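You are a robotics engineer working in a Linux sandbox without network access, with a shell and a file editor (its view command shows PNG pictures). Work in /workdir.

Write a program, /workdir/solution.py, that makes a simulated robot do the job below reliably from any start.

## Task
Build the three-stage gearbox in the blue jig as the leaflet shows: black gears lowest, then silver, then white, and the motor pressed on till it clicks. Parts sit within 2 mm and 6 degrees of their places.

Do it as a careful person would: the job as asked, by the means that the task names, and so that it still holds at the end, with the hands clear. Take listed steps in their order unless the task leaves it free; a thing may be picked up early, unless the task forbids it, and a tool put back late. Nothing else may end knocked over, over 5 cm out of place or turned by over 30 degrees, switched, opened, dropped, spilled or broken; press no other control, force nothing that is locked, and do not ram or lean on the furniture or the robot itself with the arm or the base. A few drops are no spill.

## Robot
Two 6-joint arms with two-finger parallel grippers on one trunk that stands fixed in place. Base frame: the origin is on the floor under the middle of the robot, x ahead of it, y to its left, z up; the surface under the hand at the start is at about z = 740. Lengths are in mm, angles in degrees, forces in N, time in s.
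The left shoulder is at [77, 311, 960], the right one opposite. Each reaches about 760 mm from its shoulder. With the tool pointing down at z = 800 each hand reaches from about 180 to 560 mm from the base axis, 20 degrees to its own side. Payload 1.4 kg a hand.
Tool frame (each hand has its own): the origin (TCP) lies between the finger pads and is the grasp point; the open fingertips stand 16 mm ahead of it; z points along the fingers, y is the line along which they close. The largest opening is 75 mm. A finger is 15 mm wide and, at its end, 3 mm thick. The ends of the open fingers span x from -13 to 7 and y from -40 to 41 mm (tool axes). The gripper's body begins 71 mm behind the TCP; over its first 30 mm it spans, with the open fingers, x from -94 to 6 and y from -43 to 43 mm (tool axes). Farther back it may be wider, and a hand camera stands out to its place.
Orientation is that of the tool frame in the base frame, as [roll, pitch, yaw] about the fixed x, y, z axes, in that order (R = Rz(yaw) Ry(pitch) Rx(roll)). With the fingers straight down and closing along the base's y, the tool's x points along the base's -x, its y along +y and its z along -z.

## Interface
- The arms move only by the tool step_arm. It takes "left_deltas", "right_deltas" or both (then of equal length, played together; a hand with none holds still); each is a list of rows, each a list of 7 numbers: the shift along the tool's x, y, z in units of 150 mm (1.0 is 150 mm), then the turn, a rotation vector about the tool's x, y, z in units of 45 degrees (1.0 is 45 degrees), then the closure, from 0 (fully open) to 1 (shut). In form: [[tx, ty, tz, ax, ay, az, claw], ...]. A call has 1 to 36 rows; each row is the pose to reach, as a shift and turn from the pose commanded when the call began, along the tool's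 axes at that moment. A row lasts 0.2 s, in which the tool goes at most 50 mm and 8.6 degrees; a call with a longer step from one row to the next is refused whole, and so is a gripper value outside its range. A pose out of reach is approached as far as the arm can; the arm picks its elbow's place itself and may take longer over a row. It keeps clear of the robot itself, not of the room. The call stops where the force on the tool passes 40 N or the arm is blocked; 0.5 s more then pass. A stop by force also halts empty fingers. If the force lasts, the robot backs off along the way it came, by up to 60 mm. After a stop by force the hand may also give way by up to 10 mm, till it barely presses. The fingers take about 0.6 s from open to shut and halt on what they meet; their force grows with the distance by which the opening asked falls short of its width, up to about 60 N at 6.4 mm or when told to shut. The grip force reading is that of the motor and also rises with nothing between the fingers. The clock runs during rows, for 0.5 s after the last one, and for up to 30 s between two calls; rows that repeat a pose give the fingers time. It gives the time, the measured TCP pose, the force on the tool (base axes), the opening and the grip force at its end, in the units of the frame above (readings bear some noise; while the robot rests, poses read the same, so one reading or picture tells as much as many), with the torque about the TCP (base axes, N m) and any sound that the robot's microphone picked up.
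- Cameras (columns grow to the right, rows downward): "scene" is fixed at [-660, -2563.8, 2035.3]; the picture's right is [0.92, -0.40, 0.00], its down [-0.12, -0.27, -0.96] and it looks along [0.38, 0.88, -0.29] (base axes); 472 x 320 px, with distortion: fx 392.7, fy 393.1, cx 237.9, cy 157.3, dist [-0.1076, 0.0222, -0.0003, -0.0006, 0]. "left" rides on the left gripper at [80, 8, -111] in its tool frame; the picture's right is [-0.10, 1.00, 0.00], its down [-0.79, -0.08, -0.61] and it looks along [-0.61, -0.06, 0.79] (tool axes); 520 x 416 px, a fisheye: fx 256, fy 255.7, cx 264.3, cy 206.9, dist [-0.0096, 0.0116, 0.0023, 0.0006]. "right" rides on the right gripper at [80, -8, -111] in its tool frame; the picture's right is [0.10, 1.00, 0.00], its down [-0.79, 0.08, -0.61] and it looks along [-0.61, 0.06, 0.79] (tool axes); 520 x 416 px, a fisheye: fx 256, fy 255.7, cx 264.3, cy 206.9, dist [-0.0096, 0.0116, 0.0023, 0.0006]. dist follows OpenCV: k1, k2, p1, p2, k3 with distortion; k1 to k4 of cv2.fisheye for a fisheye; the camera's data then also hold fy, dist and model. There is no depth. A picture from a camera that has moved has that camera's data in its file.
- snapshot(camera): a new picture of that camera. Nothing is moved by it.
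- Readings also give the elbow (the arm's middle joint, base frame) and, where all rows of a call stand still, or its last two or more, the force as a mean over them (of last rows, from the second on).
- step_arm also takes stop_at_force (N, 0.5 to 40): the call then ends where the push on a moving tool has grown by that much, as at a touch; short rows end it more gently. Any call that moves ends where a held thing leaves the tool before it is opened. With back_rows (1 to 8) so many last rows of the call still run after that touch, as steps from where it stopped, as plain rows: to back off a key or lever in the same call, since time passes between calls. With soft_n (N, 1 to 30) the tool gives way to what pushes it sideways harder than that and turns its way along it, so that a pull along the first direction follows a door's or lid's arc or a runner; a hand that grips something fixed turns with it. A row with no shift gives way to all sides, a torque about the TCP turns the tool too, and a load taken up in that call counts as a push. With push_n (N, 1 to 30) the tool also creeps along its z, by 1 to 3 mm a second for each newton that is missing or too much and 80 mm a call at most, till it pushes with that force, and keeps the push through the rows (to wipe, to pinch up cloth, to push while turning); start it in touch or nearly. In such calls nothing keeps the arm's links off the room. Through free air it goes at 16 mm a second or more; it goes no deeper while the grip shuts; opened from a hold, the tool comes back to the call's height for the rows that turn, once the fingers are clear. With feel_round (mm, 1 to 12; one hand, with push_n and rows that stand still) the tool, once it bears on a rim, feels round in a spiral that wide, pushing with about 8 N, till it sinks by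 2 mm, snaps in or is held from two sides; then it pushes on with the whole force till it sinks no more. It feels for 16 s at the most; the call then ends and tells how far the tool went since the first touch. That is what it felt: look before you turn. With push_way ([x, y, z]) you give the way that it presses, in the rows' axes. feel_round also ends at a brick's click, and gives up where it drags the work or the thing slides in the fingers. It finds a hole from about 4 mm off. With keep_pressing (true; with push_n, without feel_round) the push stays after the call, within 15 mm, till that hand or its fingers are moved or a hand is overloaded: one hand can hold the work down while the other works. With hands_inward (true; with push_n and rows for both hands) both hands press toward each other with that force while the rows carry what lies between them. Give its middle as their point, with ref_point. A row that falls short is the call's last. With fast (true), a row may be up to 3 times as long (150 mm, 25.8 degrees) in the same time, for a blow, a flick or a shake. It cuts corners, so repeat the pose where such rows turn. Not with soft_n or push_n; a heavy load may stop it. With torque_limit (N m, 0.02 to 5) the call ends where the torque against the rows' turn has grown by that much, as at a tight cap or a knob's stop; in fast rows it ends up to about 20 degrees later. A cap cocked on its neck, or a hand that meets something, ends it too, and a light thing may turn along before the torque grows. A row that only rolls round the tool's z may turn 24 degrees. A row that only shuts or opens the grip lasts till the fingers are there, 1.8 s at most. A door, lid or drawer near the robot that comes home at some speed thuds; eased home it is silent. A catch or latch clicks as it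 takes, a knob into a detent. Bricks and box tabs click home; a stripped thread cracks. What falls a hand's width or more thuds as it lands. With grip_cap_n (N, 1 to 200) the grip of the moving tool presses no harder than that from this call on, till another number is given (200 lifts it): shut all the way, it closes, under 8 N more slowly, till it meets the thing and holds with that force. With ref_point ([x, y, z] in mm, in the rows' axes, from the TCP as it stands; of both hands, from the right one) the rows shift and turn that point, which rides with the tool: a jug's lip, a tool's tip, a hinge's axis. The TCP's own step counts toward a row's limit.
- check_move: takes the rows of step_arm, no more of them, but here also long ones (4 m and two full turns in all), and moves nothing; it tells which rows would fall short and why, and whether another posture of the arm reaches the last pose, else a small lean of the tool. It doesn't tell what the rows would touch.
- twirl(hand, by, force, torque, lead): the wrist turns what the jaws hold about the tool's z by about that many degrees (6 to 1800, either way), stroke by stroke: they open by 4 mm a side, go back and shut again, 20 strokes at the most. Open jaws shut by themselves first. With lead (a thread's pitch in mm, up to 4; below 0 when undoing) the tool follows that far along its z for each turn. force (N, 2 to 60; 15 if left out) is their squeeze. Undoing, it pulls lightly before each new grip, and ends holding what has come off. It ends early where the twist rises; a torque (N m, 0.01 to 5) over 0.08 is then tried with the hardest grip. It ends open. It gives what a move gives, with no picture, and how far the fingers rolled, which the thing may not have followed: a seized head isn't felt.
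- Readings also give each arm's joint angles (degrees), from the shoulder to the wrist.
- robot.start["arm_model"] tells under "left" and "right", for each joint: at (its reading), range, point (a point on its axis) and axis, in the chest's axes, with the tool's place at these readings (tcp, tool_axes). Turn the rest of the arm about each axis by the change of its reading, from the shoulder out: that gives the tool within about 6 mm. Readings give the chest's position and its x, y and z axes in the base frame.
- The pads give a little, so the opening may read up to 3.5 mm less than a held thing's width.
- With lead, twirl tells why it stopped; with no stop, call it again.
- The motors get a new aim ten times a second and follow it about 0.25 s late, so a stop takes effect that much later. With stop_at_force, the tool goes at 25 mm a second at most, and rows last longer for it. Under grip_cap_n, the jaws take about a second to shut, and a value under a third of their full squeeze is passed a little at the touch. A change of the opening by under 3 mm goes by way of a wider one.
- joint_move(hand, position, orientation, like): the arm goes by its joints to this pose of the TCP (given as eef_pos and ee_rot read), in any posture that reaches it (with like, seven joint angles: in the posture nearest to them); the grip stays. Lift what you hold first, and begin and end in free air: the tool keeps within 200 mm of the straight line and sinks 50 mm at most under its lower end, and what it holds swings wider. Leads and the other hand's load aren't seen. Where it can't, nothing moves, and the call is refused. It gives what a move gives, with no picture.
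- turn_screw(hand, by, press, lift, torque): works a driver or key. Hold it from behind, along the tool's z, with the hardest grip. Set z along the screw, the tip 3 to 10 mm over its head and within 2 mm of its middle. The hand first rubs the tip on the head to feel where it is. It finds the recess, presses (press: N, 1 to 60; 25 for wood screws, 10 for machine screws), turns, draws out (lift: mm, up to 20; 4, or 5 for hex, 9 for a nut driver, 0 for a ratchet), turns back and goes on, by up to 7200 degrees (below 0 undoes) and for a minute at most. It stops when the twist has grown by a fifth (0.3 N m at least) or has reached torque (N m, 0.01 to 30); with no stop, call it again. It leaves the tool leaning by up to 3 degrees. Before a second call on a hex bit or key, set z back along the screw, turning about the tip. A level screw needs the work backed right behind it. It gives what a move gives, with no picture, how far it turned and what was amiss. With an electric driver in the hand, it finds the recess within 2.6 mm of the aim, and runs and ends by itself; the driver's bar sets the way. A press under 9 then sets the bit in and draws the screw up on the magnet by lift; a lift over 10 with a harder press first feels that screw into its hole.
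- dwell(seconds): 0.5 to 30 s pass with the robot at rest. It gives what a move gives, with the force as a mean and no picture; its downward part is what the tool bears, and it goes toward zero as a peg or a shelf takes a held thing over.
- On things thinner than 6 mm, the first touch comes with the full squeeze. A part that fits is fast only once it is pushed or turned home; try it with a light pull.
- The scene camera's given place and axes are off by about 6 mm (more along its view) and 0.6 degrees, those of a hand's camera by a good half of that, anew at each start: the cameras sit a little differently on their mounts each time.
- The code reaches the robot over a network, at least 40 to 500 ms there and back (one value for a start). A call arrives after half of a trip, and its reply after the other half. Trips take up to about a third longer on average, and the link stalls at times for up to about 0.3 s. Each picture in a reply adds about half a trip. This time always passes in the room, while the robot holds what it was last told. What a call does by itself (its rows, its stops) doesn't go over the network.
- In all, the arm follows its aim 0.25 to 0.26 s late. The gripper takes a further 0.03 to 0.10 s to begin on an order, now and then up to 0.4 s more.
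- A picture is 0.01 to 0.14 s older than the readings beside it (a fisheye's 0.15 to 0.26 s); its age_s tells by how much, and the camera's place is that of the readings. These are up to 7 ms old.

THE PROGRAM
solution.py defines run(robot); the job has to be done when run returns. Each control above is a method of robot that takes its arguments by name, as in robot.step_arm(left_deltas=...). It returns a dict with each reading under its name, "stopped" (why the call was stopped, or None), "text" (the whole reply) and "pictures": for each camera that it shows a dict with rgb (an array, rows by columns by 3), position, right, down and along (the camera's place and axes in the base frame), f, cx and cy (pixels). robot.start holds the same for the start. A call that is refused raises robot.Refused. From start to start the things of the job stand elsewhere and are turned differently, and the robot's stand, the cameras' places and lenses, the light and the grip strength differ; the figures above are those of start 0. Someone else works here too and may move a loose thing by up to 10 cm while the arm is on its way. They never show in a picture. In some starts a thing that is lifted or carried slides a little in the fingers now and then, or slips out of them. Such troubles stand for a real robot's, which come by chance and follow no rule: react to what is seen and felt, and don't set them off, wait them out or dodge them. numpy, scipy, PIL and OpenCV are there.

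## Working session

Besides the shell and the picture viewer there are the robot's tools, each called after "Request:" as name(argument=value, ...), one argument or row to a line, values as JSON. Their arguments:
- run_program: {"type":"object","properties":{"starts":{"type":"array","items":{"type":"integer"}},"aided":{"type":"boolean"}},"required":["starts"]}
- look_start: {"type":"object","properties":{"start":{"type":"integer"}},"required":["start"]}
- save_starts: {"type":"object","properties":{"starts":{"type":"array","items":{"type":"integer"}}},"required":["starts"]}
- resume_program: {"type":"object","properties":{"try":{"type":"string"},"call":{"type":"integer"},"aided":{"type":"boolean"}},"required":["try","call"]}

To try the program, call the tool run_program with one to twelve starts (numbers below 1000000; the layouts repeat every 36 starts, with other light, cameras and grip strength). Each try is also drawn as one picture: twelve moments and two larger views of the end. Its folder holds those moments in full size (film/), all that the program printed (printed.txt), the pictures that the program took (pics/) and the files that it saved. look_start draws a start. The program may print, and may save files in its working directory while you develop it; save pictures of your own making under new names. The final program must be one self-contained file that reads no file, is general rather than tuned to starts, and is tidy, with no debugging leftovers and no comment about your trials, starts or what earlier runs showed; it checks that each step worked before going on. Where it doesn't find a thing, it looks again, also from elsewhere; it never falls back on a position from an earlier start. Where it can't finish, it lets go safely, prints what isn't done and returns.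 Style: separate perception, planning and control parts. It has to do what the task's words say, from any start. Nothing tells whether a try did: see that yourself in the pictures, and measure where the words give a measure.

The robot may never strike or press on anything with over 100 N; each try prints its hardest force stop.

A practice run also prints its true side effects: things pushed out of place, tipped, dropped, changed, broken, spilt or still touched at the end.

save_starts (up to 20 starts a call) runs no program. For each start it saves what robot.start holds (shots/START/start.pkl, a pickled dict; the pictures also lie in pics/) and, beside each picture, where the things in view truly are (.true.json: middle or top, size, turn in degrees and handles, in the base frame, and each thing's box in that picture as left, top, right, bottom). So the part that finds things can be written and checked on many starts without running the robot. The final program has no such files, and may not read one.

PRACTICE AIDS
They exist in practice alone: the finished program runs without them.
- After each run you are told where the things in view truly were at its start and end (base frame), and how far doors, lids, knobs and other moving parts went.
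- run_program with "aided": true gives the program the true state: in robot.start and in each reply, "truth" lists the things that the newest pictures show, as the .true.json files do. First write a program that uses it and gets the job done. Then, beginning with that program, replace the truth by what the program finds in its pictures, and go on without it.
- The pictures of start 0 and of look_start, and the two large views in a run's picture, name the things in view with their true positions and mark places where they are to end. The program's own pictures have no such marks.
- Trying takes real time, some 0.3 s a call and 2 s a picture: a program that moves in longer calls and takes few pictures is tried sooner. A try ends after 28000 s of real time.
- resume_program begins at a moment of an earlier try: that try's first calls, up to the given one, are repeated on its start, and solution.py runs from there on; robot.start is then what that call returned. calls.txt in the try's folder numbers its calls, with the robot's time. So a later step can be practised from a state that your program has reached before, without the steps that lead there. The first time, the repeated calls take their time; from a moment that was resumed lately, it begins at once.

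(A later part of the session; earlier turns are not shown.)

```bash
cd /workdir && cat src/20_picture.py src/21_belief.py src/22_edges.py src/23_colours.py
```

```text
# ================================================================ perception

class Picture:
    """A picture of a hand camera, with the state of its arm."""

    def __init__(self, data, sensor, opening):
        self.rgb = data['rgb']
        self.focal = np.array([data['f'], data['fy']])
        self.centre = np.array([data['cx'], data['cy']])
        self.lens = np.r_[np.array(data['dist'])[3::-1], 1]
        self.sensor, self.q, self.play, self.opening = sensor, sensor.q, sensor.play, opening
        red, green, blue = cv2.split(np.float32(self.rgb))
        self.contrast = np.dstack([green - (red + blue) / 2, 0.6 * (blue - red), 0.117 * (red + green + blue)])
        self.place()

    @staticmethod
    def stated_pose(data):
        pose = shift(*data['position'])
        u, _, v = np.linalg.svd(np.array([data['right'], data['down'], data['along']]).T)
        pose[:3, :3] = u @ v
        return pose

    def place(self):
        """Takes the camera's pose from the arm's present calibration."""
        self.tool = self.sensor.tool(self.q, self.play)
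        self.pose = self.tool @ self.sensor.true_mount()
        self.eye = self.pose[:3, 3]

    def project(self, points):
        local = (points - self.eye) @ self.pose[:3, :3]
        radius = length(local[..., :2]) + 1e-9
        angle = np.arctan2(radius, local[..., 2])
        return self.centre + self.focal * local[..., :2] * (angle * np.polyval(self.lens, angle ** 2) / radius)[..., None]

    def rays(self, pixels):
        flat = (pixels - self.centre) / self.focal
        angle = radius = length(flat) + 1e-9
        for _ in range(4):
            angle = radius / np.polyval(self.lens, angle ** 2)
        return np.concatenate([flat * (np.sin(angle) / radius)[..., None], np.cos(angle)[..., None]], -1) @ self.pose[:3, :3].T

    def at_height(self, pixels, z):
        """The points at a height that the pixels show."""
        rays = self.rays(pixels)
        return self.eye + rays * ((z - self.eye[2]) / np.minimum(rays[..., 2], -1e-3))[..., None]

    def shows(self, points, margin=1.5):
        """Whether points lie in the picture and are not hidden by the hand."""
        pixels = self.project(points)
        inside = ((pixels > 3) & (pixels < np.array(self.rgb.shape[1::-1]) - 4)).all(1) & (length(pixels - self.centre) < 270)
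        to_tool = inverse(self.tool)
        eye = apply(to_tool, self.eye)
        return inside & (Gripper.hides(eye, apply(to_tool, points) - eye, self.opening, margin) > 1)

    def cast(self, thing, rays, shrink=0.0):
        """How far along each ray a thing is met, and on which of its pieces."""
        return thing.kind.shape.cast(apply(inverse(thing.pose), self.eye), rays @ thing.pose[:3, :3], shrink)

    def pixel_size(self, point):
        return length(point - self.eye) / self.focal[0]


class Belief:
    """A Kalman filter over the errors of the arms' calibrations and of the things' poses.

    Each member owns a block of the state and takes up its corrections through correct().
    """

    def __init__(self):
        self.blocks = {}
        self.covariance = np.zeros((0, 0))

    def reset(self, member, covariance):
        """Starts a member's block anew, unrelated to all others."""
        if member not in self.blocks:
            self.blocks[member] = len(self.covariance) + np.arange(len(covariance))
            self.covariance = np.pad(self.covariance, (0, len(covariance)))
        block = self.blocks[member]
        self.covariance[block] = self.covariance[:, block] = 0
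        self.covariance[np.ix_(block, block)] = covariance

    def drop(self, member):
        block = self.blocks.pop(member)
        self.covariance = np.delete(np.delete(self.covariance, block, 0), block, 1)
        self.blocks = {other: rows - len(block) * (rows[0] > block[0]) for other, rows in self.blocks.items()}

    def derive(self, member, rows, noise):
        """Replaces a member's block by a linear function of the state, plus noise."""
        block, shared = self.blocks[member], rows @ self.covariance
        self.covariance[block], self.covariance[:, block] = shared, shared.T
        self.covariance[np.ix_(block, block)] = shared @ rows.T + noise

    def fade(self, member, part, keep, variance):
        """Lets a part of a block decay toward its resting variance."""
        block = self.blocks[member][part]
        self.covariance[block] *= keep[:, None]
        self.covariance[:, block] *= keep
        self.covariance[block, block] += (1 - keep ** 2) * variance

    def rows(self, *terms):
        """A measurement's Jacobian, from (member, Jacobian on its block) pairs."""
        rows = np.zeros((len(terms[0][1]), len(self.covariance)))
        for member, jacobian in terms:
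            rows[:, self.blocks[member]] += jacobian
        return rows

    def spread(self, rows):
        return rows @ self.covariance @ rows.T

    def update(self, rows, residual, noise):
        shared = self.covariance @ rows.T
        gain = np.linalg.solve(rows @ shared + noise, shared.T).T
        self.covariance -= gain @ shared.T
        self.covariance = (self.covariance + self.covariance.T) / 2
        correction = gain @ residual
        for member, block in self.blocks.items():
            member.correct(correction[block])


class Sensor:
    """Where an arm's tool and camera truly are, given the angles that its motors read.

    A joint's true angle differs by an offset, a gain, its sag under the hand's weight, the play
    of its gears and a small drift that changes as the arm moves. The arm's foot and the
    camera's mount are a little out of place too. The errors nearly cancel in the position of
    the tool in the middle of the work space, where the arm was calibrated.
    """
    FOOT, MOUNT, JOINTS, DRIFT = slice(0, 6), slice(6, 12), slice(12, 42), slice(36, 42)
    SPREAD = np.r_[[15] * 3, .3, .45, .01, 3, 2.5, 3.3, [.25] * 3, .35, .7, .5, 2.4, 1.5, 2.2, [.1] * 6,
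                   .01, .1, .15, .35, .3, .3, [.04] * 6, .06, .05, .04, .08, .06, .1]
    HALF_PLAY = np.array([.17, .04, .02, .04, .06, .12])
    USUAL = np.r_[0, 0, 0, .15, -.9, np.zeros(8), .75, -.1, 1, np.zeros(9), .08, -.1, .35, .65, 0,
                  -HALF_PLAY, np.zeros(6)]
    MID_POSTURE = np.array([0, 30, 70, 60, 0, 0])
    HAND_WEIGHT_AT = (-44, 0, -130)

    def __init__(self, chain, q, mount, belief):
        self.chain, self.mount, self.belief = chain, mount, belief
        self.values = self.USUAL.copy()
        self.mat_colour = 90 * np.array(MAT_COLOUR)
        self.q, self.play = q, np.zeros(6)
        belief.reset(self, np.diag(self.SPREAD ** 2))
        middle = shift(chain.base[0] + 320, chain.base[1], TABLE + 60) @ turn('y', 180)
        q = chain.solve(middle)
        belief.update(belief.rows((self, self.tool_jacobian(q, self.play, middle[:3, 3])[:3])),
                      (middle - self.tool(q, self.play))[:3, 3] + (0.3, 0.8, -1.5), np.diag([1.5, 2.5, 2.5]) ** 2)

    def correct(self, change):
        self.values += change

    def moved_to(self, q, play):
        travel = abs(q - self.q) + 3 * abs(play - self.play)
        keep = np.exp(-travel / 12 - length(travel) / 60)
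        self.belief.fade(self, self.DRIFT, keep, self.SPREAD[self.DRIFT] ** 2)
        self.values[self.DRIFT] *= keep
        self.q, self.play = q, play

    def terms(self, q, play):
        """The change of each true angle with each of the joints' error values."""
        lever = -self.chain.jacobian(q, apply(self.chain.tool(q), self.HAND_WEIGHT_AT))[2] / RAD / 100
        return np.hstack([np.diag(t) for t in (np.ones(6), (q - self.MID_POSTURE) / 50, lever, play, np.ones(6))])

    def foot(self):
        return nudged(shift(*self.chain.base), self.values[self.FOOT]) @ shift(*-self.chain.base)

    def true_mount(self):
        return nudged(self.mount, self.values[self.MOUNT])

    def true_angles(self, q, play=np.zeros(6)):
        return q + self.terms(q, play) @ self.values[self.JOINTS]

    def tool(self, q, play):
        return self.foot() @ self.chain.tool(self.true_angles(q, play))

    def present_tool(self):
        return self.tool(self.q, self.play)

    def solve(self, tool, play=np.zeros(6)):
        """The motor angles that bring the tool truly to a pose."""
        q = true = self.chain.solve(inverse(self.foot()) @ tool)
        for _ in range(2):
            q = true - self.terms(q, play) @ self.values[self.JOINTS]
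        return q

    def tool_jacobian(self, q, play, point):
        """The tool's twist about a point with each error value."""
        terms, foot = self.terms(q, play), self.foot()
        joints = self.chain.jacobian(q + terms @ self.values[self.JOINTS], apply(inverse(foot), point))
        return np.hstack([carried(point - apply(foot, self.chain.base)), np.zeros((6, 6)), turned(foot) @ joints @ terms])

    def camera_jacobian(self, picture, point):
        """The camera's twist about a point with each error value."""
        jacobian = self.tool_jacobian(picture.q, picture.play, point)
        jacobian[:, self.MOUNT] = carried(point - picture.eye) @ turned(picture.tool)
        return jacobian


EDGE_BIAS = 0.15


def visible_edges(picture, thing, others):
    """Points on a thing's edges that the picture shows: their pixels, their normals there, and
    how far each moves along its normal with a twist of the thing. No edge shows against a thing of the same kind."""
    shape = thing.kind.shape
    step = max(1.8 * picture.pixel_size(thing.pose[:3, 3]), shape.radius / 40)
    points, tangents = shape.outline(apply(inverse(thing.pose), picture.eye), step)
    points, tangents = apply(thing.pose, points), tangents @ thing.pose[:3, :3].T
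    seen = picture.shows(points)
    if others:
        alike = np.array([False] + [other.kind is thing.kind for other in others])
        hits = np.array([picture.cast(other, points - picture.eye, -1 if same else 0.3)[0] for other, same in zip([thing, *others], alike)])
        seen &= (hits.min(0) > 1) & ~alike[hits.argmin(0)]
    points, tangents = points[seen], tangents[seen]
    pixels = picture.project(points)
    slopes = picture.project(points[:, None] + 0.1 * np.eye(3)) - pixels[:, None]
    along = np.einsum('ni,nij->nj', tangents, slopes)
    normals = along[:, ::-1] * (1, -1) / (length(along)[:, None] + 1e-9)
    motion = np.einsum('nij,nj->ni', slopes, normals) * 10
    return pixels, normals, np.c_[motion, np.cross(points - thing.pose[:3, 3], motion) * RAD]


def nearest_edges(picture, pixels, normals, spread):
    """The offset along each normal of the best edge within about spread pixels, and its strength."""
    offsets = np.arange(-2.5 * spread - 2, 2.5 * spread + 2.01, 0.5)
    line = pixels[:, None] + offsets[:, None] * normals[:, None]
    beside = normals[:, None, ::-1] * (1, -1)
    profile = sum(cv2.remap(picture.contrast, (line + k * beside).astype(np.float32), None, cv2.INTER_CUBIC,
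                            borderMode=cv2.BORDER_REPLICATE) for k in (-1, 0, 1))
    slope = length(profile[:, 4:] - profile[:, :-4]) / 6
    before, middle, after = slope[:, :-2], slope[:, 1:-1], slope[:, 2:]
    score = middle * ((middle >= before) & (middle > after)) * np.exp(-0.5 * (offsets[3:-3] / spread) ** 2)
    best = np.arange(len(pixels)), score.argmax(1)
    fraction = (before[best] - after[best]) / (2 * (before[best] - 2 * middle[best] + after[best]) - 1e-9)
    return offsets[3:-3][best[1]] + 0.5 * np.clip(fraction, -1, 1), middle[best] * (score[best] > 0)


def coarse_twist(picture, thing, others, prior):
    """The likely twist that shifts the thing's outline onto the picture's strongest edges."""
    middle = apply(thing.pose, thing.kind.shape.middle)
    slopes = (picture.project(middle + np.eye(3)) - picture.project(middle)).T @ carried(middle - thing.pose[:3, 3])[:3]
    spread = slopes @ prior @ slopes.T + np.eye(2)
    reach = int(min(3 * np.sqrt(spread.diagonal().max()), 40))
    pixels, normals, _ = visible_edges(picture, thing, others)
    if reach < 5 or len(pixels) < 8:
        return np.zeros(6)
    every = len(pixels) // 150 + 1
    pixels, normals = pixels[::every], normals[::every].astype(np.float32)
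    shifts = np.mgrid[-reach:reach + 1, -reach:reach + 1].reshape(2, -1).T
    where = (pixels + shifts[:, None]).astype(np.float32)
    smooth = cv2.GaussianBlur(picture.contrast, (0, 0), 0.8)
    slope = sum(cv2.remap(cv2.Sobel(smooth, -1, 1 - k, k), where, None, cv2.INTER_NEAREST) * normals[:, k, None] for k in (0, 1))
    score = np.sqrt(np.minimum(length(slope), 100)).mean(1) * (1 - 0.012 * (shifts @ inverse(spread) * shifts).sum(1))
    return prior @ slopes.T @ inverse(spread) @ shifts[score.argmax()]


@dataclass
class Fit:
    """What a picture tells of a thing's twist, relative to the camera, from its expected pose.
    Its support is the share of the count points on its outline that lie on edges."""
    LEAST_SUPPORT = 0.45
    pose: np.ndarray
    measured: np.ndarray = None
    noise: np.ndarray = None
    support: float = 0.0
    count: int = 0
    surprise: float = np.inf

    @property
    def good(self):
        return self.support > self.LEAST_SUPPORT and self.surprise < 40

    def surprise_under(self, prior):
        return self.measured @ np.linalg.solve(prior + self.noise, self.measured)


def fit_edges(picture, thing, prior, others=()):
    """Fits a thing's outline to a picture; prior is the covariance of its twist."""
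    twist = coarse_twist(picture, thing, others, prior)
    prior_weight = inverse(prior)
    for spread in (3, 2, 1.5, 1.2, 1, 1):
        pixels, normals, jacobian = visible_edges(picture, Thing(thing.kind, nudged(thing.pose, twist)), others)
        if len(pixels) < 12:
            return Fit(thing.pose)
        spread = min(spread, 1 + 2 * np.sqrt((jacobian @ prior * jacobian).sum(1).mean()))
        offsets, strength = nearest_edges(picture, pixels, normals, spread)
        wanted = offsets + jacobian @ twist
        for _ in range(3):
            miss = wanted - jacobian @ twist
            weight = np.minimum(strength / 6, 1) / (1 + (miss / (0.45 * spread)) ** 2) / 0.6 ** 2
            information, pull = jacobian.T * weight @ jacobian, jacobian.T * weight @ wanted
            twist = np.linalg.solve(information + prior_weight, pull)
    pose, radius = nudged(thing.pose, twist), thing.kind.shape.radius
    ray = apply(pose, thing.kind.shape.middle) - picture.eye
    bias = np.diag([.12 ** 2] * 3 + [max(8 / radius, 400 / radius ** 2) ** 2] * 3)
    bias[:3, :3] += np.outer(ray, ray) * (EDGE_BIAS / radius) ** 2
    noise = inverse(information + 1e-5 * np.eye(6))
    measured = noise @ (pull + 1e-5 * twist)
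    fit = Fit(pose, measured, noise + bias, np.mean((abs(miss) < 0.8) * np.minimum(strength / 3, 1)), len(pixels))
    fit.surprise = fit.surprise_under(prior)
    return fit


def ear_yaw(picture, thing, others):
    """The turn about its axis that lays a housing part's ears on the picture's edges."""
    def support(yaw):
        pixels, normals, jacobian = visible_edges(picture, Thing(thing.kind, thing.pose @ turn('z', yaw)), others)
        ear = abs(jacobian[:, 3:] @ thing.pose[:3, 2]) > 1e-3
        if not ear.any():
            return 0
        offsets, strength = nearest_edges(picture, pixels[ear], normals[ear], 1.2)
        return np.sum(np.exp(-(offsets / 1.5) ** 2) * np.sqrt(np.minimum(strength / 8, 1)) - 0.4)

    return max(range(-90, 90, 3), key=support)


def pin_yaw(picture, disc):
    """The turn about its axis that lays a disc's three pins on the picture's small spots."""
    level = np.log(picture.rgb.mean(2) + 15)
    size = int(3.2 / picture.pixel_size(disc.middle())) * 2 + 3
    spots = cv2.morphologyEx(level, cv2.MORPH_TOPHAT, cv2.getStructuringElement(cv2.MORPH_ELLIPSE, (size, size)))
    spots += cv2.morphologyEx(level, cv2.MORPH_BLACKHAT, cv2.getStructuringElement(cv2.MORPH_ELLIPSE, (size, size)))
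    heights = disc.kind.shape.height - np.array([0, 1, 2, 4, 6])
    yaws = np.arange(-60, 300, 3)
    points = np.einsum('aij,hj->ahi', (disc.pose @ turn('z', yaws))[:, :3], np.array([(PIN_CIRCLE, 0, z, 1) for z in heights]))
    strength = cv2.remap(cv2.GaussianBlur(spots, (0, 0), 0.7), np.float32(picture.project(points)), None, cv2.INTER_LINEAR)
    return yaws[np.sqrt(strength).mean(1).reshape(3, -1).sum(0).argmax()]


# Each material's log brightness, greenness and blueness, and their spreads, balanced on the mat.
COLOURS = {
    'mat': ((-.25, .58, -.23), (.3, .1, .05)),
    'blue': ((.15, .36, .57), (.4, .07, .1)),
    'grey': ((.3, .04, .07), (.25, .06, .05)),
    'cream': ((.87, -.03, -.08), (.13, .04, .03)),
    'paper': ((.75, 0, -.04), (.3, .05, .04)),
    'white': ((.72, 0, -.06), (.3, .06, .04)),
    'silver': ((.22, .04, .01), (.3, .07, .04)),
    'steel': ((-.03, .03, .01), (.36, .07, .04)),
    'glare': ((.8, 0, 0), (.6, .08, .055)),
    'mirror': ((-.3, .25, -.1), (.5, .22, .1)),
    'dark': ((-.7, .04, .01), (.3, .07, .05)),
    'black': ((-1.25, .13, .01), (.4, .13, .08)),
    'black on blue': ((-1.2, .22, .3), (.35, .1, .15)),
    'olive': ((-.52, .06, -.1), (.38, .08, .08)),
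    'red': ((-.1, -.45, -.02), (.3, .3, .05)),
}
LOOKS = {'gear': ('black', 'black on blue', 'dark', 'grey', 'silver', 'white'), 'steel': ('steel', 'glare'), 'silver': ('silver', 'glare')}
MAT_COLOUR = (.47, 1, .79)
FLOORS = ('mat', 'cream', 'blue', 'grey')
PLANET_SHADES = {'black': (-9, -0.2), 'silver': (-0.2, 0.88), 'white': (0.7, 9)}


class Sight:
    """A picture as colours: how well each material fits each pixel, and how well the things
    that are already known explain it."""
    FARTHEST, MOST_GAIN = 520, 3.0

    def __init__(self, picture):
        picture.place()
        self.picture, self.size = picture, picture.rgb.shape[:2]
        pixels = np.mgrid[:self.size[1], :self.size[0]].T.astype(np.float32)
        self.rays = np.float16(picture.rays(pixels))
        self.ground = picture.at_height(pixels[1::3, 1::3], TABLE)
        away = length(self.ground - picture.eye)
        seen = picture.shows(self.ground.reshape(-1, 3), 3).reshape(away.shape)
        red, green, blue = cv2.split(np.float32(picture.rgb[1::3, 1::3]))
        self.mat = seen & (away < min(650, 2.5 * (picture.eye[2] - TABLE))) & (green > 1.4 * red) & (green > 1.1 * blue)
        if self.mat.sum() > 300:
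            picture.sensor.mat_colour = np.median(picture.rgb[1::3, 1::3][self.mat], 0)
        red, green, blue = cv2.split(picture.rgb * np.float32(MAT_COLOUR / picture.sensor.mat_colour))
        level = (red + green + blue) / 3
        colours = np.log(level + .08), (green - red) / (level + .12), (blue - green) / (level + .12)
        fits = {material: self.fit(colours, material) for material in COLOURS}
        fits.update({material: np.max([fits[look] for look in looks], 0) for material, looks in LOOKS.items()})
        self.explained = np.maximum(fits['mat'], np.max(list(fits.values()), 0) - self.MOST_GAIN)
        self.fits = {material: np.float16(fit) for material, fit in fits.items()}
        self.levels, self.blueness = np.float16(colours[0]), np.float16(colours[2])
        self.open = self.enlarged(seen & (away < self.FARTHEST), self.size)

    @staticmethod
    def enlarged(mask, size):
        return cv2.resize(np.uint8(mask), size[::-1], interpolation=cv2.INTER_NEAREST) > 0

    @staticmethod
    def fit(colours, material):
        """The log likelihood of each pixel's colour, with heavy tails."""
        usual, spread = np.float32(COLOURS[material])
        distance = sum(((colour - mean) / sigma) ** 2 for colour, mean, sigma in zip(colours, usual, spread))
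        return -3.5 * np.log1p(distance / 4) - np.log(spread).sum()

    def mat_points(self):
        """Points on the table where large stretches of mat are seen."""
        solid = cv2.erode(np.uint8(self.mat), np.ones((2, 2)))
        _, labels, stats, _ = cv2.connectedComponentsWithStats(solid)
        return self.ground[self.mat & (solid > 0) & (stats[labels, cv2.CC_STAT_AREA] > 300)][:, :2]

    def keep_within(self, table):
        """Leaves out what lies beyond the table."""
        self.open &= self.enlarged(table.margin(self.ground) > 3, self.size)

    def render(self, thing, margin=0):
        """The window of the picture round a thing, and a mask in it for each of its materials."""
        shape = thing.kind.shape
        pixels = self.picture.project(apply(thing.pose, shape.rims))
        low, high = (np.clip(end, 0, self.size[::-1]).astype(int) for end in (pixels.min(0) - margin, pixels.max(0) + margin + 2))
        window = slice(low[1], high[1]), slice(low[0], high[0])
        step = int(np.sqrt(np.prod(high - low) / 6000)) + 1
        rays = np.float32(self.rays[window][step // 2::step, step // 2::step])
        if not rays.size:
            return window, {}
        distance, piece = self.picture.cast(thing, rays.reshape(-1, 3))
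        materials = np.array([p.material for p in shape.pieces])
        masks = {m: (np.isfinite(distance) & (materials == m)[piece]).reshape(rays.shape[:2]) for m in set(materials)}
        return window, {m: np.float32(self.enlarged(mask, (high - low)[::-1])) for m, mask in masks.items()}

    def explain(self, thing):
        """Takes a thing as known."""
        window, masks = self.render(thing, 4)
        for material, mask in masks.items():
            near = cv2.dilate(mask, np.ones((7, 7))) > 0
            if thing.kind in PARTS or thing.kind is LEAFLET:
                self.open[window] &= ~near
            self.explained[window][near] = np.maximum(self.explained[window], self.fits[material][window])[near]

    def gain(self, material, window=np.s_[:, :]):
        """How much better a material fits each pixel than what is known."""
        return np.maximum(self.fits[material][window] - self.explained[window], -self.MOST_GAIN) * self.open[window]

    def match(self, thing, slack):
        """The best gain of a thing's shape within slack pixels of where it is, the number of
        pixels that it covers, and the pixel of its middle there. Its blurred border counts little."""
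        middle = self.picture.project(thing.middle())
        if length(thing.middle() - self.picture.eye) > self.FARTHEST + 50:
            return 0.0, 0.0, middle
        window, masks = self.render(thing)
        if not masks or not self.open[window].any():
            return 0.0, 0.0, middle
        core = cv2.blur(sum(masks.values()), (3, 3), borderType=cv2.BORDER_CONSTANT) ** 4
        masks = {material: mask * core for material, mask in masks.items()}
        wider = tuple(slice(max(w.start - slack, 0), min(w.stop + slack, n)) for w, n in zip(window, self.size))
        scores = sum(cv2.matchTemplate(self.gain(m, wider), mask, cv2.TM_CCORR) for m, mask in masks.items())
        row, column = np.unravel_index(scores.argmax(), scores.shape)
        moved = (wider[1].start + column - window[1].start, wider[0].start + row - window[0].start)
        return scores.max(), (sum(masks.values()) * self.open[window]).sum(), middle + moved

    def shades(self, thing):
        """The shade of each of a thing's pixels. Below zero it is the log brightness of a dark pixel. Above, it
        grows as the thing is yellower, overexposed, and brighter than the floor, which lies in the same light."""
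        window, masks = self.render(thing, int(12 / self.picture.pixel_size(thing.middle())))
        inside = sum(masks.values(), np.zeros_like(self.open[window])) > 0
        floor = np.array([self.fits[material][window] for material in FLOORS])
        around = ~inside & (floor.max(0) > 2)
        inside &= self.open[window]
        if not inside.any():
            return []
        usual = np.array([COLOURS[material][0][0] for material in FLOORS])[floor.argmax(0)]
        light = np.median((self.levels[window] - usual)[around]) if around.any() else 0
        levels, blueness = self.levels[window][inside], np.median(self.blueness[window][inside])
        glare = np.mean(self.picture.rgb[window][inside].max(1) > 245)
        whiteness = levels - np.clip(light, -0.7, 0.2) - 6 * np.clip(blueness, -0.1, 0.04) + 0.6 * np.sqrt(glare)
        return np.where(levels < -0.25, levels, np.maximum(whiteness, 0))

    def blobs(self, materials):
        """The unexplained patches of some materials: their middles, areas and spans, in pixels."""
        better = np.max([self.gain(material) for material in materials], 0) > 1
        solid = cv2.morphologyEx(np.uint8(better), cv2.MORPH_OPEN, np.ones((3, 3)))
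        _, _, stats, middles = cv2.connectedComponentsWithStats(cv2.dilate(solid, np.ones((3, 3))))
        return zip(middles[1:], stats[1:, cv2.CC_STAT_AREA], stats[1:, 2:4].max(1))
```

```bash
cd /workdir && cat src/24_bench.py src/30_space.py src/31_planner.py
```

```text
class Table:
    """The outline of the mat, as far as it has been seen."""

    def __init__(self):
        self.corners = np.zeros((0, 2))

    def widen(self, points):
        points = np.float32(np.vstack([self.corners, points]))
        if len(points):
            self.corners = cv2.approxPolyDP(cv2.convexHull(points), 2, True)[:, 0]

    def margin(self, points):
        """How far points lie within the outline."""
        sides = np.roll(self.corners, -1, 0) - self.corners
        margins = [(points[..., :2] - corner) @ (side[::-1] * (-1, 1) / length(side)) for corner, side in zip(self.corners, sides)]
        return np.min(margins + [np.full(points.shape[:-1], np.inf)], 0)


class Bench:
    """The things that are known, kept up to date together with the arms' calibrations. A mirage
    is a part that was seen from afar but is not there."""
    UPRIGHT, TILTED, ASKEW = np.array([[6, 6, .3, .3, .3, 12], [6, 6, 1, 3, 3, 15], [6, 6, 3, 10, 10, 15]])
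    LOOSE, SLID = np.array([[2, 2, 3.5, 3, 3, 3], [1, 1, 3, 6, 6, 1]])
    SLACK = np.diag([.2 ** 2] * 3 + [.05 ** 2] * 3)

    def __init__(self):
        self.belief = Belief()
        self.things, self.mirages = [], []
        self.table, self.gear_fell = Table(), False

    def add(self, thing, spread):
        self.things.append(thing)
        self.belief.reset(thing, np.diag(np.square(spread)))
        return thing

    def forget(self, thing):
        self.things.remove(thing)
        self.belief.drop(thing)

    def loosen(self, thing, spread):
        """Allows for a thing's having moved by about that twist."""
        self.belief.derive(thing, self.belief.rows((thing, np.eye(6))), np.diag(np.square(spread)))

    def lacks(self, kind):
        return sum(thing.kind is kind for thing in self.things) < kind.count

    def tilts(self, kind):
        """The tilts to reckon with. A gear lies on its side only if it has fallen."""
        return kind.tilts if kind is not PLANET or self.gear_fell else ()

    def loose_parts(self):
        return [thing for thing in self.things if thing.kind in PARTS and not thing.fitted and not thing.holder]

    def hiders(self, picture, thing):
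        """The things that may stand between a camera and a thing, or close behind a gear."""
        way, reach = thing.middle() - picture.eye, 1.4 if thing.kind is PLANET else 1

        def aside(other):
            to = other.middle() - picture.eye
            return length(to - way * np.clip(to @ way / (way @ way), 0, reach)) - other.kind.shape.extent

        return [other for other in self.things if other is not thing and aside(other) < thing.kind.shape.extent]

    def fits_in(self, thing):
        """Whether a thing would lie on the table, and not inside another one."""
        points = apply(thing.pose, np.vstack([thing.kind.shape.rims, thing.kind.shape.middle]))
        near = [other for other in self.things if other.kind in PARTS + [JIG] and
                length(other.middle() - thing.middle()) < other.kind.shape.extent + thing.kind.shape.extent]
        return self.table.margin(thing.middle()) > 0.7 * min(thing.kind.shape.radius, 30) and all(
            other.kind.shape.distance(apply(inverse(other.pose), points)).min() > -4 for other in near)

    def doubts(self, thing):
        return any(other.kind is thing.kind and length(other.middle() - thing.middle()) < 20 for other in self.mirages)

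    def floor(self, point):
        """The height of the flat surface under a point."""
        heights = [TABLE]
        for thing in self.things:
            if thing.kind in (JIG, KIT_PLATE, TRAY):
                base = next(piece for piece in thing.kind.shape.pieces if isinstance(piece, Box))
                if base.distance(apply(inverse(thing.pose), point) * (1, 1, 0)) <= 0:
                    heights.append(TABLE + base.top)
        return max(heights)

    def floors(self, point, radius):
        return {self.floor(point + way) for way in [0, *radius * turn('z', range(0, 360, 60))[:, :3, 0]]}

    def footing(self, part, spread):
        """The spread of a resting part's pose, widened where there is a step in the floor under it."""
        return np.maximum(spread, np.ptp([*self.floors(part.middle(), 12)]) * np.array([0, 0, .6, .3, .3, 0]))

    def seen_from(self, picture, thing):
        """The rows that give a thing's twist relative to a camera."""
        origin = thing.pose[:3, 3]
        return self.belief.rows(*thing.terms(origin), (picture.sensor, -picture.sensor.camera_jacobian(picture, origin)))

    def prior(self, picture, thing):
        return self.belief.spread(self.seen_from(picture, thing)) + self.SLACK

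    def fit(self, picture, thing, spread=np.zeros(6)):
        """Fits a thing to a picture, allowing it a further spread, and learns nothing from it."""
        picture.place()
        return fit_edges(picture, thing, self.prior(picture, thing) + np.diag(np.square(spread)), self.hiders(picture, thing))

    def learn(self, picture, thing, fit):
        self.belief.update(self.seen_from(picture, thing), fit.measured, fit.noise)
        picture.place()

    def observe(self, picture, thing):
        """Fits a thing to a picture and, if the fit is good, learns from it."""
        fit = self.fit(picture, thing)
        if fit.good:
            self.learn(picture, thing, fit)
        return fit

    def misplacement(self, picture, part):
        """Fits a part to a picture loosely. Returns the fit, and how far it has the part's ears,
        or else its middle, from where they should be, across the line of sight."""
        fit = self.fit(picture, part, self.LOOSE)
        marks = [(side * EAR * (part.kind.period == 180), 0, part.kind.shape.height - DOWEL_LENGTH) for side in (-1, 1)]
        rays = apply(part.pose, marks) - picture.eye
        return fit, (length(np.cross(apply(fit.pose, marks) - picture.eye, rays)) / length(rays)).max()

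    def follow_grip(self, picture, part):
        """Learns from a picture how a held part lies. It is taken to have slid only if its edges clearly say so."""
        self.allow_slide(part, 0.4)
        held, slid = self.fit(picture, part), self.fit(picture, part, self.SLID)
        clear = slid.support > max(held.support * held.good - 0.05, Fit.LEAST_SUPPORT + 0.8 / np.sqrt(slid.count + 1))
        if clear and length(slid.measured[:3]) < 0.9 * part.kind.shape.radius and slid.surprise_under(self.prior(picture, part)) > 14:
            self.allow_slide(part, 3)
            self.learn(picture, part, slid)
        elif held.good:
            self.learn(picture, part, held)

    def see_fingers(self, pictures):
        """Learns the camera's mount from the open fingers, which stand out in the median of many pictures."""
        picture, sensor = copy.copy(pictures[-1]), pictures[-1].sensor
        picture.contrast, picture.opening = np.median([other.contrast for other in pictures], 0), 10 * Gripper.WIDEST
        picture.place()
        origin = picture.tool[:3, 3]
        jacobian = sensor.tool_jacobian(picture.q, picture.play, origin) - sensor.camera_jacobian(picture, origin)
        rows = self.belief.rows((sensor, jacobian))
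        fit = fit_edges(picture, Thing(Kind('fingers', Fingertips(), 0), picture.tool), self.belief.spread(rows) + self.SLACK)
        if fit.good:
            self.belief.update(rows, fit.measured, fit.noise)

    def take(self, thing, sensor):
        """The fingers have closed on a thing: they centre it and square its axis to their pads."""
        tool, origin = sensor.present_tool(), thing.pose[:3, 3]
        rows = self.belief.rows(*thing.terms(origin), (sensor, -sensor.tool_jacobian(sensor.q, sensor.play, origin)))
        rows = turned(tool).T @ rows
        rows[[1, 3, 5]] = 0
        place = inverse(tool) @ thing.pose
        axis = place[:3, 2]
        place = nudged(place, np.r_[0, -place[1, 3], 0, np.cross(axis, axis * (1, 0, 1)) / RAD])
        thing.place, thing.holder, thing.fitted = place, sensor, False
        level = np.cross((0, 1, 0), tool[2, :3])
        noise = np.diag([.15, .15, .15, .5, 1, .5]) ** 2
        noise[:3, :3] += np.outer(level, level)
        noise[3:, 3:] += 4 ** 2 * np.outer(axis, axis)
        self.belief.derive(thing, rows, noise)

    def allow_slide(self, part, distance):
        """Allows for a held part's having slid up or down by about a distance, and swung about the pads."""
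        up = part.holder.present_tool()[2, :3]
        noise = np.diag([.3, .05, .3, .15, 3, .15]) ** 2
        noise[:3, :3] += np.outer(up, up)
        self.belief.derive(part, self.belief.rows((part, np.eye(6))), noise * distance ** 2)

    def touch_floor(self, part, sensor):
        """The fingertips rest on the floor on which a part stands."""
        corner = Gripper.lowest(sensor.present_tool())
        rows = self.belief.rows(*part.terms(part.pose[:3, 3]), (sensor, -sensor.tool_jacobian(sensor.q, sensor.play, corner)))
        self.belief.update(rows[2:3], np.clip([corner[2] - part.pose[2, 3]], -5, 5), np.eye(1) * 0.3 ** 2)

    def touch(self, part, base, height):
        """A held part has come to rest near a height, which rises and falls with that of its base."""
        origin = part.pose[:3, 3]
        rows = self.belief.rows(*part.terms(origin)) - self.belief.rows(*base.terms(origin))
        if abs(height - origin[2]) < 3:
            self.belief.update(rows[2:3], np.array([height - origin[2]]), np.eye(1) * 0.6 ** 2)

    def put(self, thing, base, offset, spread):
        """A thing lies at an offset from another one, give or take the spread."""
        thing.place, thing.holder, thing.fitted = base.pose @ offset, None, True
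        self.belief.derive(thing, self.belief.rows(*base.terms(thing.place[:3, 3])), np.diag(np.square(spread)))


# ================================================================ planning

SIGHT_LINE = np.linspace((70, 0, -92, 4), (22, 0, 0, 8), 8)


@functools.lru_cache(None)
def hand_balls(opening):
    """The hand as balls in the tool frame: rows of x, y, z and radius."""
    balls = []
    for z in (15.5, 12.5, 9, 5, 0, -6, -13, -21, -30, -40):
        far, thick = max(-3 - 1.2 * (Gripper.TIP - z), -66), 3 + 0.42 * (Gripper.TIP - z)
        radius = min(0.5 + 0.15 * (Gripper.TIP - z), thick / 2)
        for x in np.linspace(far + radius, 7 - radius, int((7 - far) / (2.5 + 1.3 * radius)) + 2):
            for y in {radius, thick - radius}:
                balls += [(x, side * (opening / 2 + y), z, radius) for side in (-1, 1)]
    half = max(45, opening / 2 + 42)
    balls += [(x, y, z, 14) for x in (-85, -60, -35, -8) for y in np.linspace(14 - half, half - 14, 6) for z in (-54, -80)]
    balls += [(-44, 0, z, 42) for z in (-110, -140, -170)]
    return np.array(balls + [(82, y, -115, 16) for y in (-8, 8)] + [(x, 0, -125, 14) for x in (15, 40, 60)])


def arm_balls(chain, q):
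    """The links from the shoulder to the wrist as balls in the base frame, for many postures."""
    frames = chain.frames(q)
    joints = [f[..., :3, 3] for f in frames[1:5]]
    centres = [a + (b - a) * t for a, b in zip(joints, joints[1:]) for t in (0, .25, .5, .75)] + [joints[-1]]
    centres = np.stack(centres, -2)
    return np.concatenate([centres, np.full(centres.shape[:-1] + (1,), 48.0)], -1)


def placed(balls, poses):
    """Balls moved by each of many poses."""
    centres = balls[:, :3] @ poses[:, :3, :3].transpose(0, 2, 1) + poses[:, None, :3, 3]
    return np.concatenate([centres, np.broadcast_to(balls[:, 3:], centres.shape[:2] + (1,))], -1)


def clearance(balls, things, limit=30.0):
    """The least distance of each set of balls from the table and the things, up to a limit."""
    flat = balls.reshape(-1, 4)
    gap = np.minimum(flat[:, 2] - flat[:, 3] - TABLE, limit)
    low, high = flat[:, :3].min(0) - flat[:, 3].max() - limit, flat[:, :3].max(0) + flat[:, 3].max() + limit
    for thing in things:
        shape, pose = thing.kind.shape, thing.pose
        rims = apply(pose, shape.rims)
        if (rims.max(0) > low).all() and (rims.min(0) < high).all():
            outside = np.maximum(rims.min(0) - flat[:, :3], flat[:, :3] - rims.max(0))
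            near = np.maximum(np.maximum(outside[:, 0], outside[:, 1]), outside[:, 2]) - flat[:, 3] < gap
            gap[near] = np.minimum(gap[near], shape.distance(apply(inverse(pose), flat[near, :3])) - flat[near, 3])
    return gap.reshape(balls.shape[:-1]).min(-1)


def hand_pose(chain, azimuth, radius, z, pitch, roll=0.0):
    """A tool pose in the arm's own polar terms; pitch leans the fingers outward."""
    return shift(*chain.base[:2]) @ turn('z', azimuth) @ shift(radius, 0, z) @ turn('y', 180 - pitch) @ turn('z', -roll)


def grasp_pose(angle, pitch, lowest):
    """The tool's pose in a part's frame: closing level across its axis, the fingertips reaching
    down to lowest."""
    pitch = np.asarray(pitch, float)
    beside = 4.5 * np.clip(1 - pitch / 50, -1, 1)
    raised = 10 * np.sin(np.maximum(-pitch, 0) * RAD)
    return turn('z', angle) @ shift(-beside, 0, lowest + raised) @ turn('y', 180 - pitch) @ shift(*-Gripper.CORNER)


@dataclass
class Plan:
    """Which arm takes a part, and the tool's pose in the part's frame. With a relay the part is
    to be set down at that pose for a better grip; with a stroke it is only raked along by that shift."""
    cost: float
    arm: object
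    grasp: np.ndarray
    relay: np.ndarray = None
    stroke: np.ndarray = None


class Planner:
    """Rates hand poses by reach, posture and clearance, and chooses grasps and routes by that."""
    ANGLES, PITCHES = np.arange(0, 360, 10), np.array([-24, -17, -10, 0, 8, 15, 22, 29, 36, 42, 47, 51, 62, 75, 90])
    PICK_GAP, RELEASE_GAP = 14, 8
    LAST_RESORT, OUT_OF_QUESTION = 100, 150

    def __init__(self, bench, arms):
        self.bench, self.arms = bench, arms
        self.grasps = {kind: grasp_pose(*np.meshgrid(self.ANGLES, self.PITCHES), kind.grip_height) for kind in PARTS}
        self.fouling = {kind: self.fouls(kind) for kind in PARTS}

    def fouls(self, kind):
        """The cost of each grasp for coming near the part itself elsewhere than at the pads."""
        grasps = shift(z=TABLE + 100) @ self.grasps[kind]
        balls = placed(hand_balls(kind.width + 8), grasps.reshape(-1, 4, 4))
        gap = clearance(balls, [Thing(kind, shift(z=TABLE + 100))], 4).reshape(grasps.shape[:2])
        return np.where(gap > 1.5, (4 - gap) ** 2 / 2, np.inf)

    def obstacles(self, but=None):
        return [thing for thing in self.bench.things if thing is not but and not thing.holder] + [Thing(STAND, np.eye(4))]

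    def posture_costs(self, tools, precise, only=None):
        """The cost of tool poses for each arm. Fitting a part wants a bent elbow and a steep view."""
        costs = []
        for arm in [only] if only else self.arms:
            foot = inverse(arm.sensor.foot())
            q, above = arm.chain.solve(foot @ tools), arm.chain.solve(foot @ shift(z=45) @ tools)
            margin = np.minimum(arm.chain.margin(q), arm.chain.margin(above))
            lean = 180 - tilt_of(tools)
            cost = (q[..., 4] / 30) ** 2 + (q[..., 5] / 65) ** 2 + (np.maximum(22 - margin, 0) / 5) ** 2
            cost += (np.maximum(lean - 38, 0) / 8) ** 2 + (np.maximum(30 - q[..., 2], 0) / 8) ** 2
            cost += (np.arcsin(tools[..., 2, 1].clip(-1, 1)) / RAD / 12) ** 2
            if precise:
                cost += ((lean - 10) / 11) ** 2 + (np.maximum(48 - q[..., 2], 0) / 8) ** 2
            costs.append(np.where(margin > 4, cost, np.inf))
        return np.array(costs)

    def costs(self, tools, part, opening, precise=False, only=None):
        """The cost of tool poses for each arm, with the fingers that far open and the camera's view of them free."""
        costs = self.posture_costs(tools, precise, only)
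        worth = costs.min(0) < min(costs.min() + 90, self.OUT_OF_QUESTION)
        crowding = np.full(worth.shape, np.inf)
        if worth.any():
            balls = placed(hand_balls(min(opening, Gripper.WIDEST)), tools[worth])
            gap = clearance(balls, self.obstacles(part), 2)
            wanted = np.clip(1.5 + 0.3 * (Gripper.TIP - hand_balls(0)[:, 2]), 0, 8)
            padded = placed(hand_balls(min(opening, Gripper.WIDEST)), shift(z=4) @ tools[worth])
            padded[..., 3] += wanted + 3
            hidden = clearance(placed(SIGHT_LINE, shift(z=10) @ tools[worth]), self.obstacles(part), 0)
            crowding[worth] = (clearance(padded, self.obstacles(part), 0) / 2.5) ** 2 + 6 * np.maximum(1 - gap, 0) ** 2 - hidden
        return costs + crowding

    @staticmethod
    def best_turn(kind, costs):
        """For each grasp angle, the least cost over the turns that leave the part looking the same."""
        return np.min([np.roll(costs, -k, -1) for k in range(0, 36, int(kind.period) // 10 or 1)], 0)

    def plan(self, part, goal, handicaps, relays, wary):
        """The best way to take a part to a goal pose. Each arm has a handicap, and each relay so far
        makes another dearer. A wary plan rakes a small part nearer rather than take it at full stretch."""
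        kind, grasps = part.kind, self.grasps[part.kind]
        pick = self.costs(part.pose @ grasps, part, kind.width + self.PICK_GAP) + self.fouling[kind]
        pick += (handicaps - handicaps.min())[:, None, None]
        fit = self.best_turn(kind, self.costs(shift(z=3) @ goal @ grasps, part, kind.width + self.RELEASE_GAP, True) + self.fouling[kind])
        plans = [self.cheapest(kind, pick + fit)]
        detour = (12 if kind in (SPINDLE, MOTOR) else 6) * (1 + 2 * relays)
        if plans[0].cost > pick.min() + fit.min() + detour:
            plans += self.relays(part, pick, fit, detour)
        if tilt_of(part.pose) > 10 and not min(plan.cost for plan in plans) < pick.min() + 40:
            plans += self.hauls(part, pick, fit, 4 * detour)
        best = min(plans, key=lambda plan: plan.cost)
        if wary and kind in SMALL_PARTS and best.arm.chain.solve(part.pose @ best.grasp)[2] < Arm.LEAST_BEND:
            best.cost = self.OUT_OF_QUESTION - 1
        if not best.cost < self.LAST_RESORT:
            best = min([best] + [self.rake(part, arm) for arm in self.arms], key=lambda plan: plan.cost)
        if not best.cost < self.OUT_OF_QUESTION:
            raise Setback(f'no grasp reaches the {kind.name}')
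        return best

    def cheapest(self, kind, costs, relay=None):
        arm, pitch, angle = np.unravel_index(costs.argmin(), costs.shape)
        return Plan(costs.min(), self.arms[arm], self.grasps[kind][pitch, angle], relay)

    def free_spots(self, part):
        """Places on the bare mat with room for a part."""
        spots = np.dstack(np.mgrid[260:680:40, -400:401:40]).reshape(-1, 2)
        balls = np.c_[spots, np.full(len(spots), TABLE + 10), np.zeros(len(spots))]
        room = np.min([other.kind.shape.distance(apply(inverse(other.pose), balls[:, :3] - (0, 0, 8)))
                       for other in self.obstacles(part)], 0)
        return spots[np.minimum(room, self.bench.table.margin(spots) - 30) > part.kind.shape.radius + 22]

    def relays(self, part, pick, fit, detour):
        """Plans that set the part down where another grasp, or the other arm, can take over."""
        kind, grasps = part.kind, self.grasps[part.kind]
        rolled = (np.arange(36)[:, None] + np.arange(36)) % 36

        def plan_for(spot, there):
            there = there[..., rolled].transpose(2, 0, 1, 3)
            totals = (there + pick).min((1, 2, 3)) + (there + fit).min((1, 2, 3))
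            yaw = totals.argmin()
            plan = self.cheapest(kind, there[yaw] + pick, spot @ turn('z', self.ANGLES[yaw]))
            plan.cost = totals[yaw] + detour
            return plan

        spots = [shift(*spot, TABLE) for spot in self.free_spots(part)]
        spots.sort(key=lambda spot: plan_for(spot, self.posture_costs(spot @ grasps, False)).cost)
        return [plan_for(spot, self.costs(spot @ grasps, part, kind.width + self.PICK_GAP)) for spot in spots[:6]]

    def hauls(self, part, pick, fit, detour):
        """Plans that take a toppled part, as it lies, to where it can be taken up better."""
        kind, grasps = part.kind, self.grasps[part.kind]
        lying = shift(*-part.middle()[:2], -self.bench.floor(part.middle()) + TABLE) @ part.pose

        def plan_for(pose, there):
            plan = self.cheapest(kind, there + pick, pose)
            plan.cost += (there + fit).min() + detour
            return plan

        spots = sorted(self.free_spots(part), key=lambda spot: min(length(spot - arm.chain.base[:2]) for arm in self.arms))
        poses = [shift(*spot) @ turn('z', yaw) @ lying for spot in spots[:60:6] for yaw in self.ANGLES[::3]]
        poses.sort(key=lambda pose: plan_for(pose, self.posture_costs(pose @ grasps, False) + self.fouling[kind]).cost)
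        return [plan_for(pose, self.costs(pose @ grasps, part, kind.width + self.PICK_GAP)) for pose in poses[:8]]

    def rake(self, part, arm):
        """The plan that hooks shut fingers over a part's top edge, to draw it nearer or onto its foot."""
        outward = part.middle() - arm.chain.base
        way = turn('z', heading(-part.pose[:3, 2] if tilt_of(part.pose) > 10 else -outward))[:3, 0]
        rims = apply(part.pose, part.kind.shape.rims)
        hook = rims[np.argmax(rims[:, 2] - 0.3 * rims @ way)] - 2 * way
        pitches, rolls = np.meshgrid(range(0, 76, 3), range(-90, 91, 15))
        tools = shift(*hook) @ turn('z', heading(outward)) @ turn('y', 180 - pitches) @ turn('z', rolls) @ shift(*-Gripper.CORNER)
        costs = self.costs(tools, part, 0, only=arm)[0] + self.posture_costs(shift(*45 * way) @ tools, False, arm)[0] / 4
        best = np.unravel_index(costs.argmin(), costs.shape)
        return Plan(self.LAST_RESORT + costs[best] / 4, arm, inverse(part.pose) @ tools[best], stroke=45 * way)

    def best_pose(self, arm, part, poses, precise):
        """Of some poses for a held part, the one that suits its arm best."""
        costs = self.costs(poses @ inverse(part.place), part, part.kind.width + self.RELEASE_GAP, precise, arm)
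        if not costs.min() < self.OUT_OF_QUESTION:
            raise Setback(f'the {part.kind.name} lies badly in the hand')
        return poses[costs.argmin()]

    def spare_pose(self, arm, part):
        """A place on the mat where a held part can be set down."""
        poses = shift(*self.free_spots(part).T, TABLE + 12)[:, None] @ turn('z', self.ANGLES[::2])
        poses = poses.reshape(-1, 4, 4)
        poses = poses[self.posture_costs(poses @ inverse(part.place), False, arm)[0].argsort()[:200]]
        return shift(z=-12) @ self.best_pose(arm, part, poses, False)

    def view(self, arm, point, distance, roll=0, pitch=10, off_axis=10):
        """A posture whose camera sees a point from a distance, at an angle off the tool's axis."""
        for lean in range(pitch, pitch + 45, 5):
            tool = turn('z', heading(point - arm.chain.base)) @ turn('y', 180 - lean) @ turn('z', -roll)
            seen = arm.sensor.mount[:3, 3] + distance * turn('y', -off_axis)[:3, 2]
            tool = shift(*point) @ tool @ shift(*-seen)
            q = arm.chain.solve(tool)
            if arm.chain.margin(q) > 8 and tool[2, 3] > TABLE + 110 and self.gaps(arm, [q, q])[0].min() > 25:
                return q
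        return None

    def gaps(self, arm, postures):
        """The clearance of an arm and its load along a joint path, and the tool's travel along it."""
        true = [arm.sensor.true_angles(q) for q in postures]
        path = np.vstack([np.linspace(a, b, int(3 * arm.rows_needed(a, b)) + 2) for a, b in zip(true, true[1:])])
        tools = arm.sensor.foot() @ arm.chain.tool(path)
        balls = [hand_balls(round(max(arm.opening, arm.asked_opening)))]
        for part in self.bench.things:
            if part.holder is arm.sensor:
                balls.append(np.pad(apply(part.place, part.kind.shape.rims[::2]), ((0, 0), (0, 1))))
        obstacles = self.obstacles()
        gaps = np.minimum(clearance(placed(np.vstack(balls), tools), obstacles), clearance(arm_balls(arm.chain, path), obstacles))
        return gaps, np.r_[0, np.cumsum(length(np.diff(tools[:, :3, 3], axis=0)))]

    def route(self, arm, goal):
        """Joint waypoints to a posture that keep clear of everything; the ends may lie close to things."""
        ends = arm.chain.tool(np.array([arm.q, goal]))
        routes = [[]] + [[arm.chain.solve(arm.raised(end, ends[:, 2, 3].max() + lift - end[2, 3], back)) for end in ends]
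                         for lift, back in ((0, 0), (30, 0), (60, 0), (100, 0), (60, 60), (140, 30), (120, 110), (200, 60))]
        options = []
        for waypoints in routes:
            waypoints = [*map(arm.chain.within, waypoints), goal]
            gaps, travel = self.gaps(arm, [arm.q] + waypoints)
            wanted = np.minimum(np.minimum(gaps[0] + 0.2 * travel, gaps[-1] + 0.2 * (travel[-1] - travel)) - 2, 26)
            options.append((np.max(wanted - gaps), waypoints))
            if options[-1][0] <= 0:
                break
        lack, waypoints = min(options, key=lambda option: option[0])
        if lack > 18:
            raise Setback('there is no clear way for the arm')
        return waypoints
```

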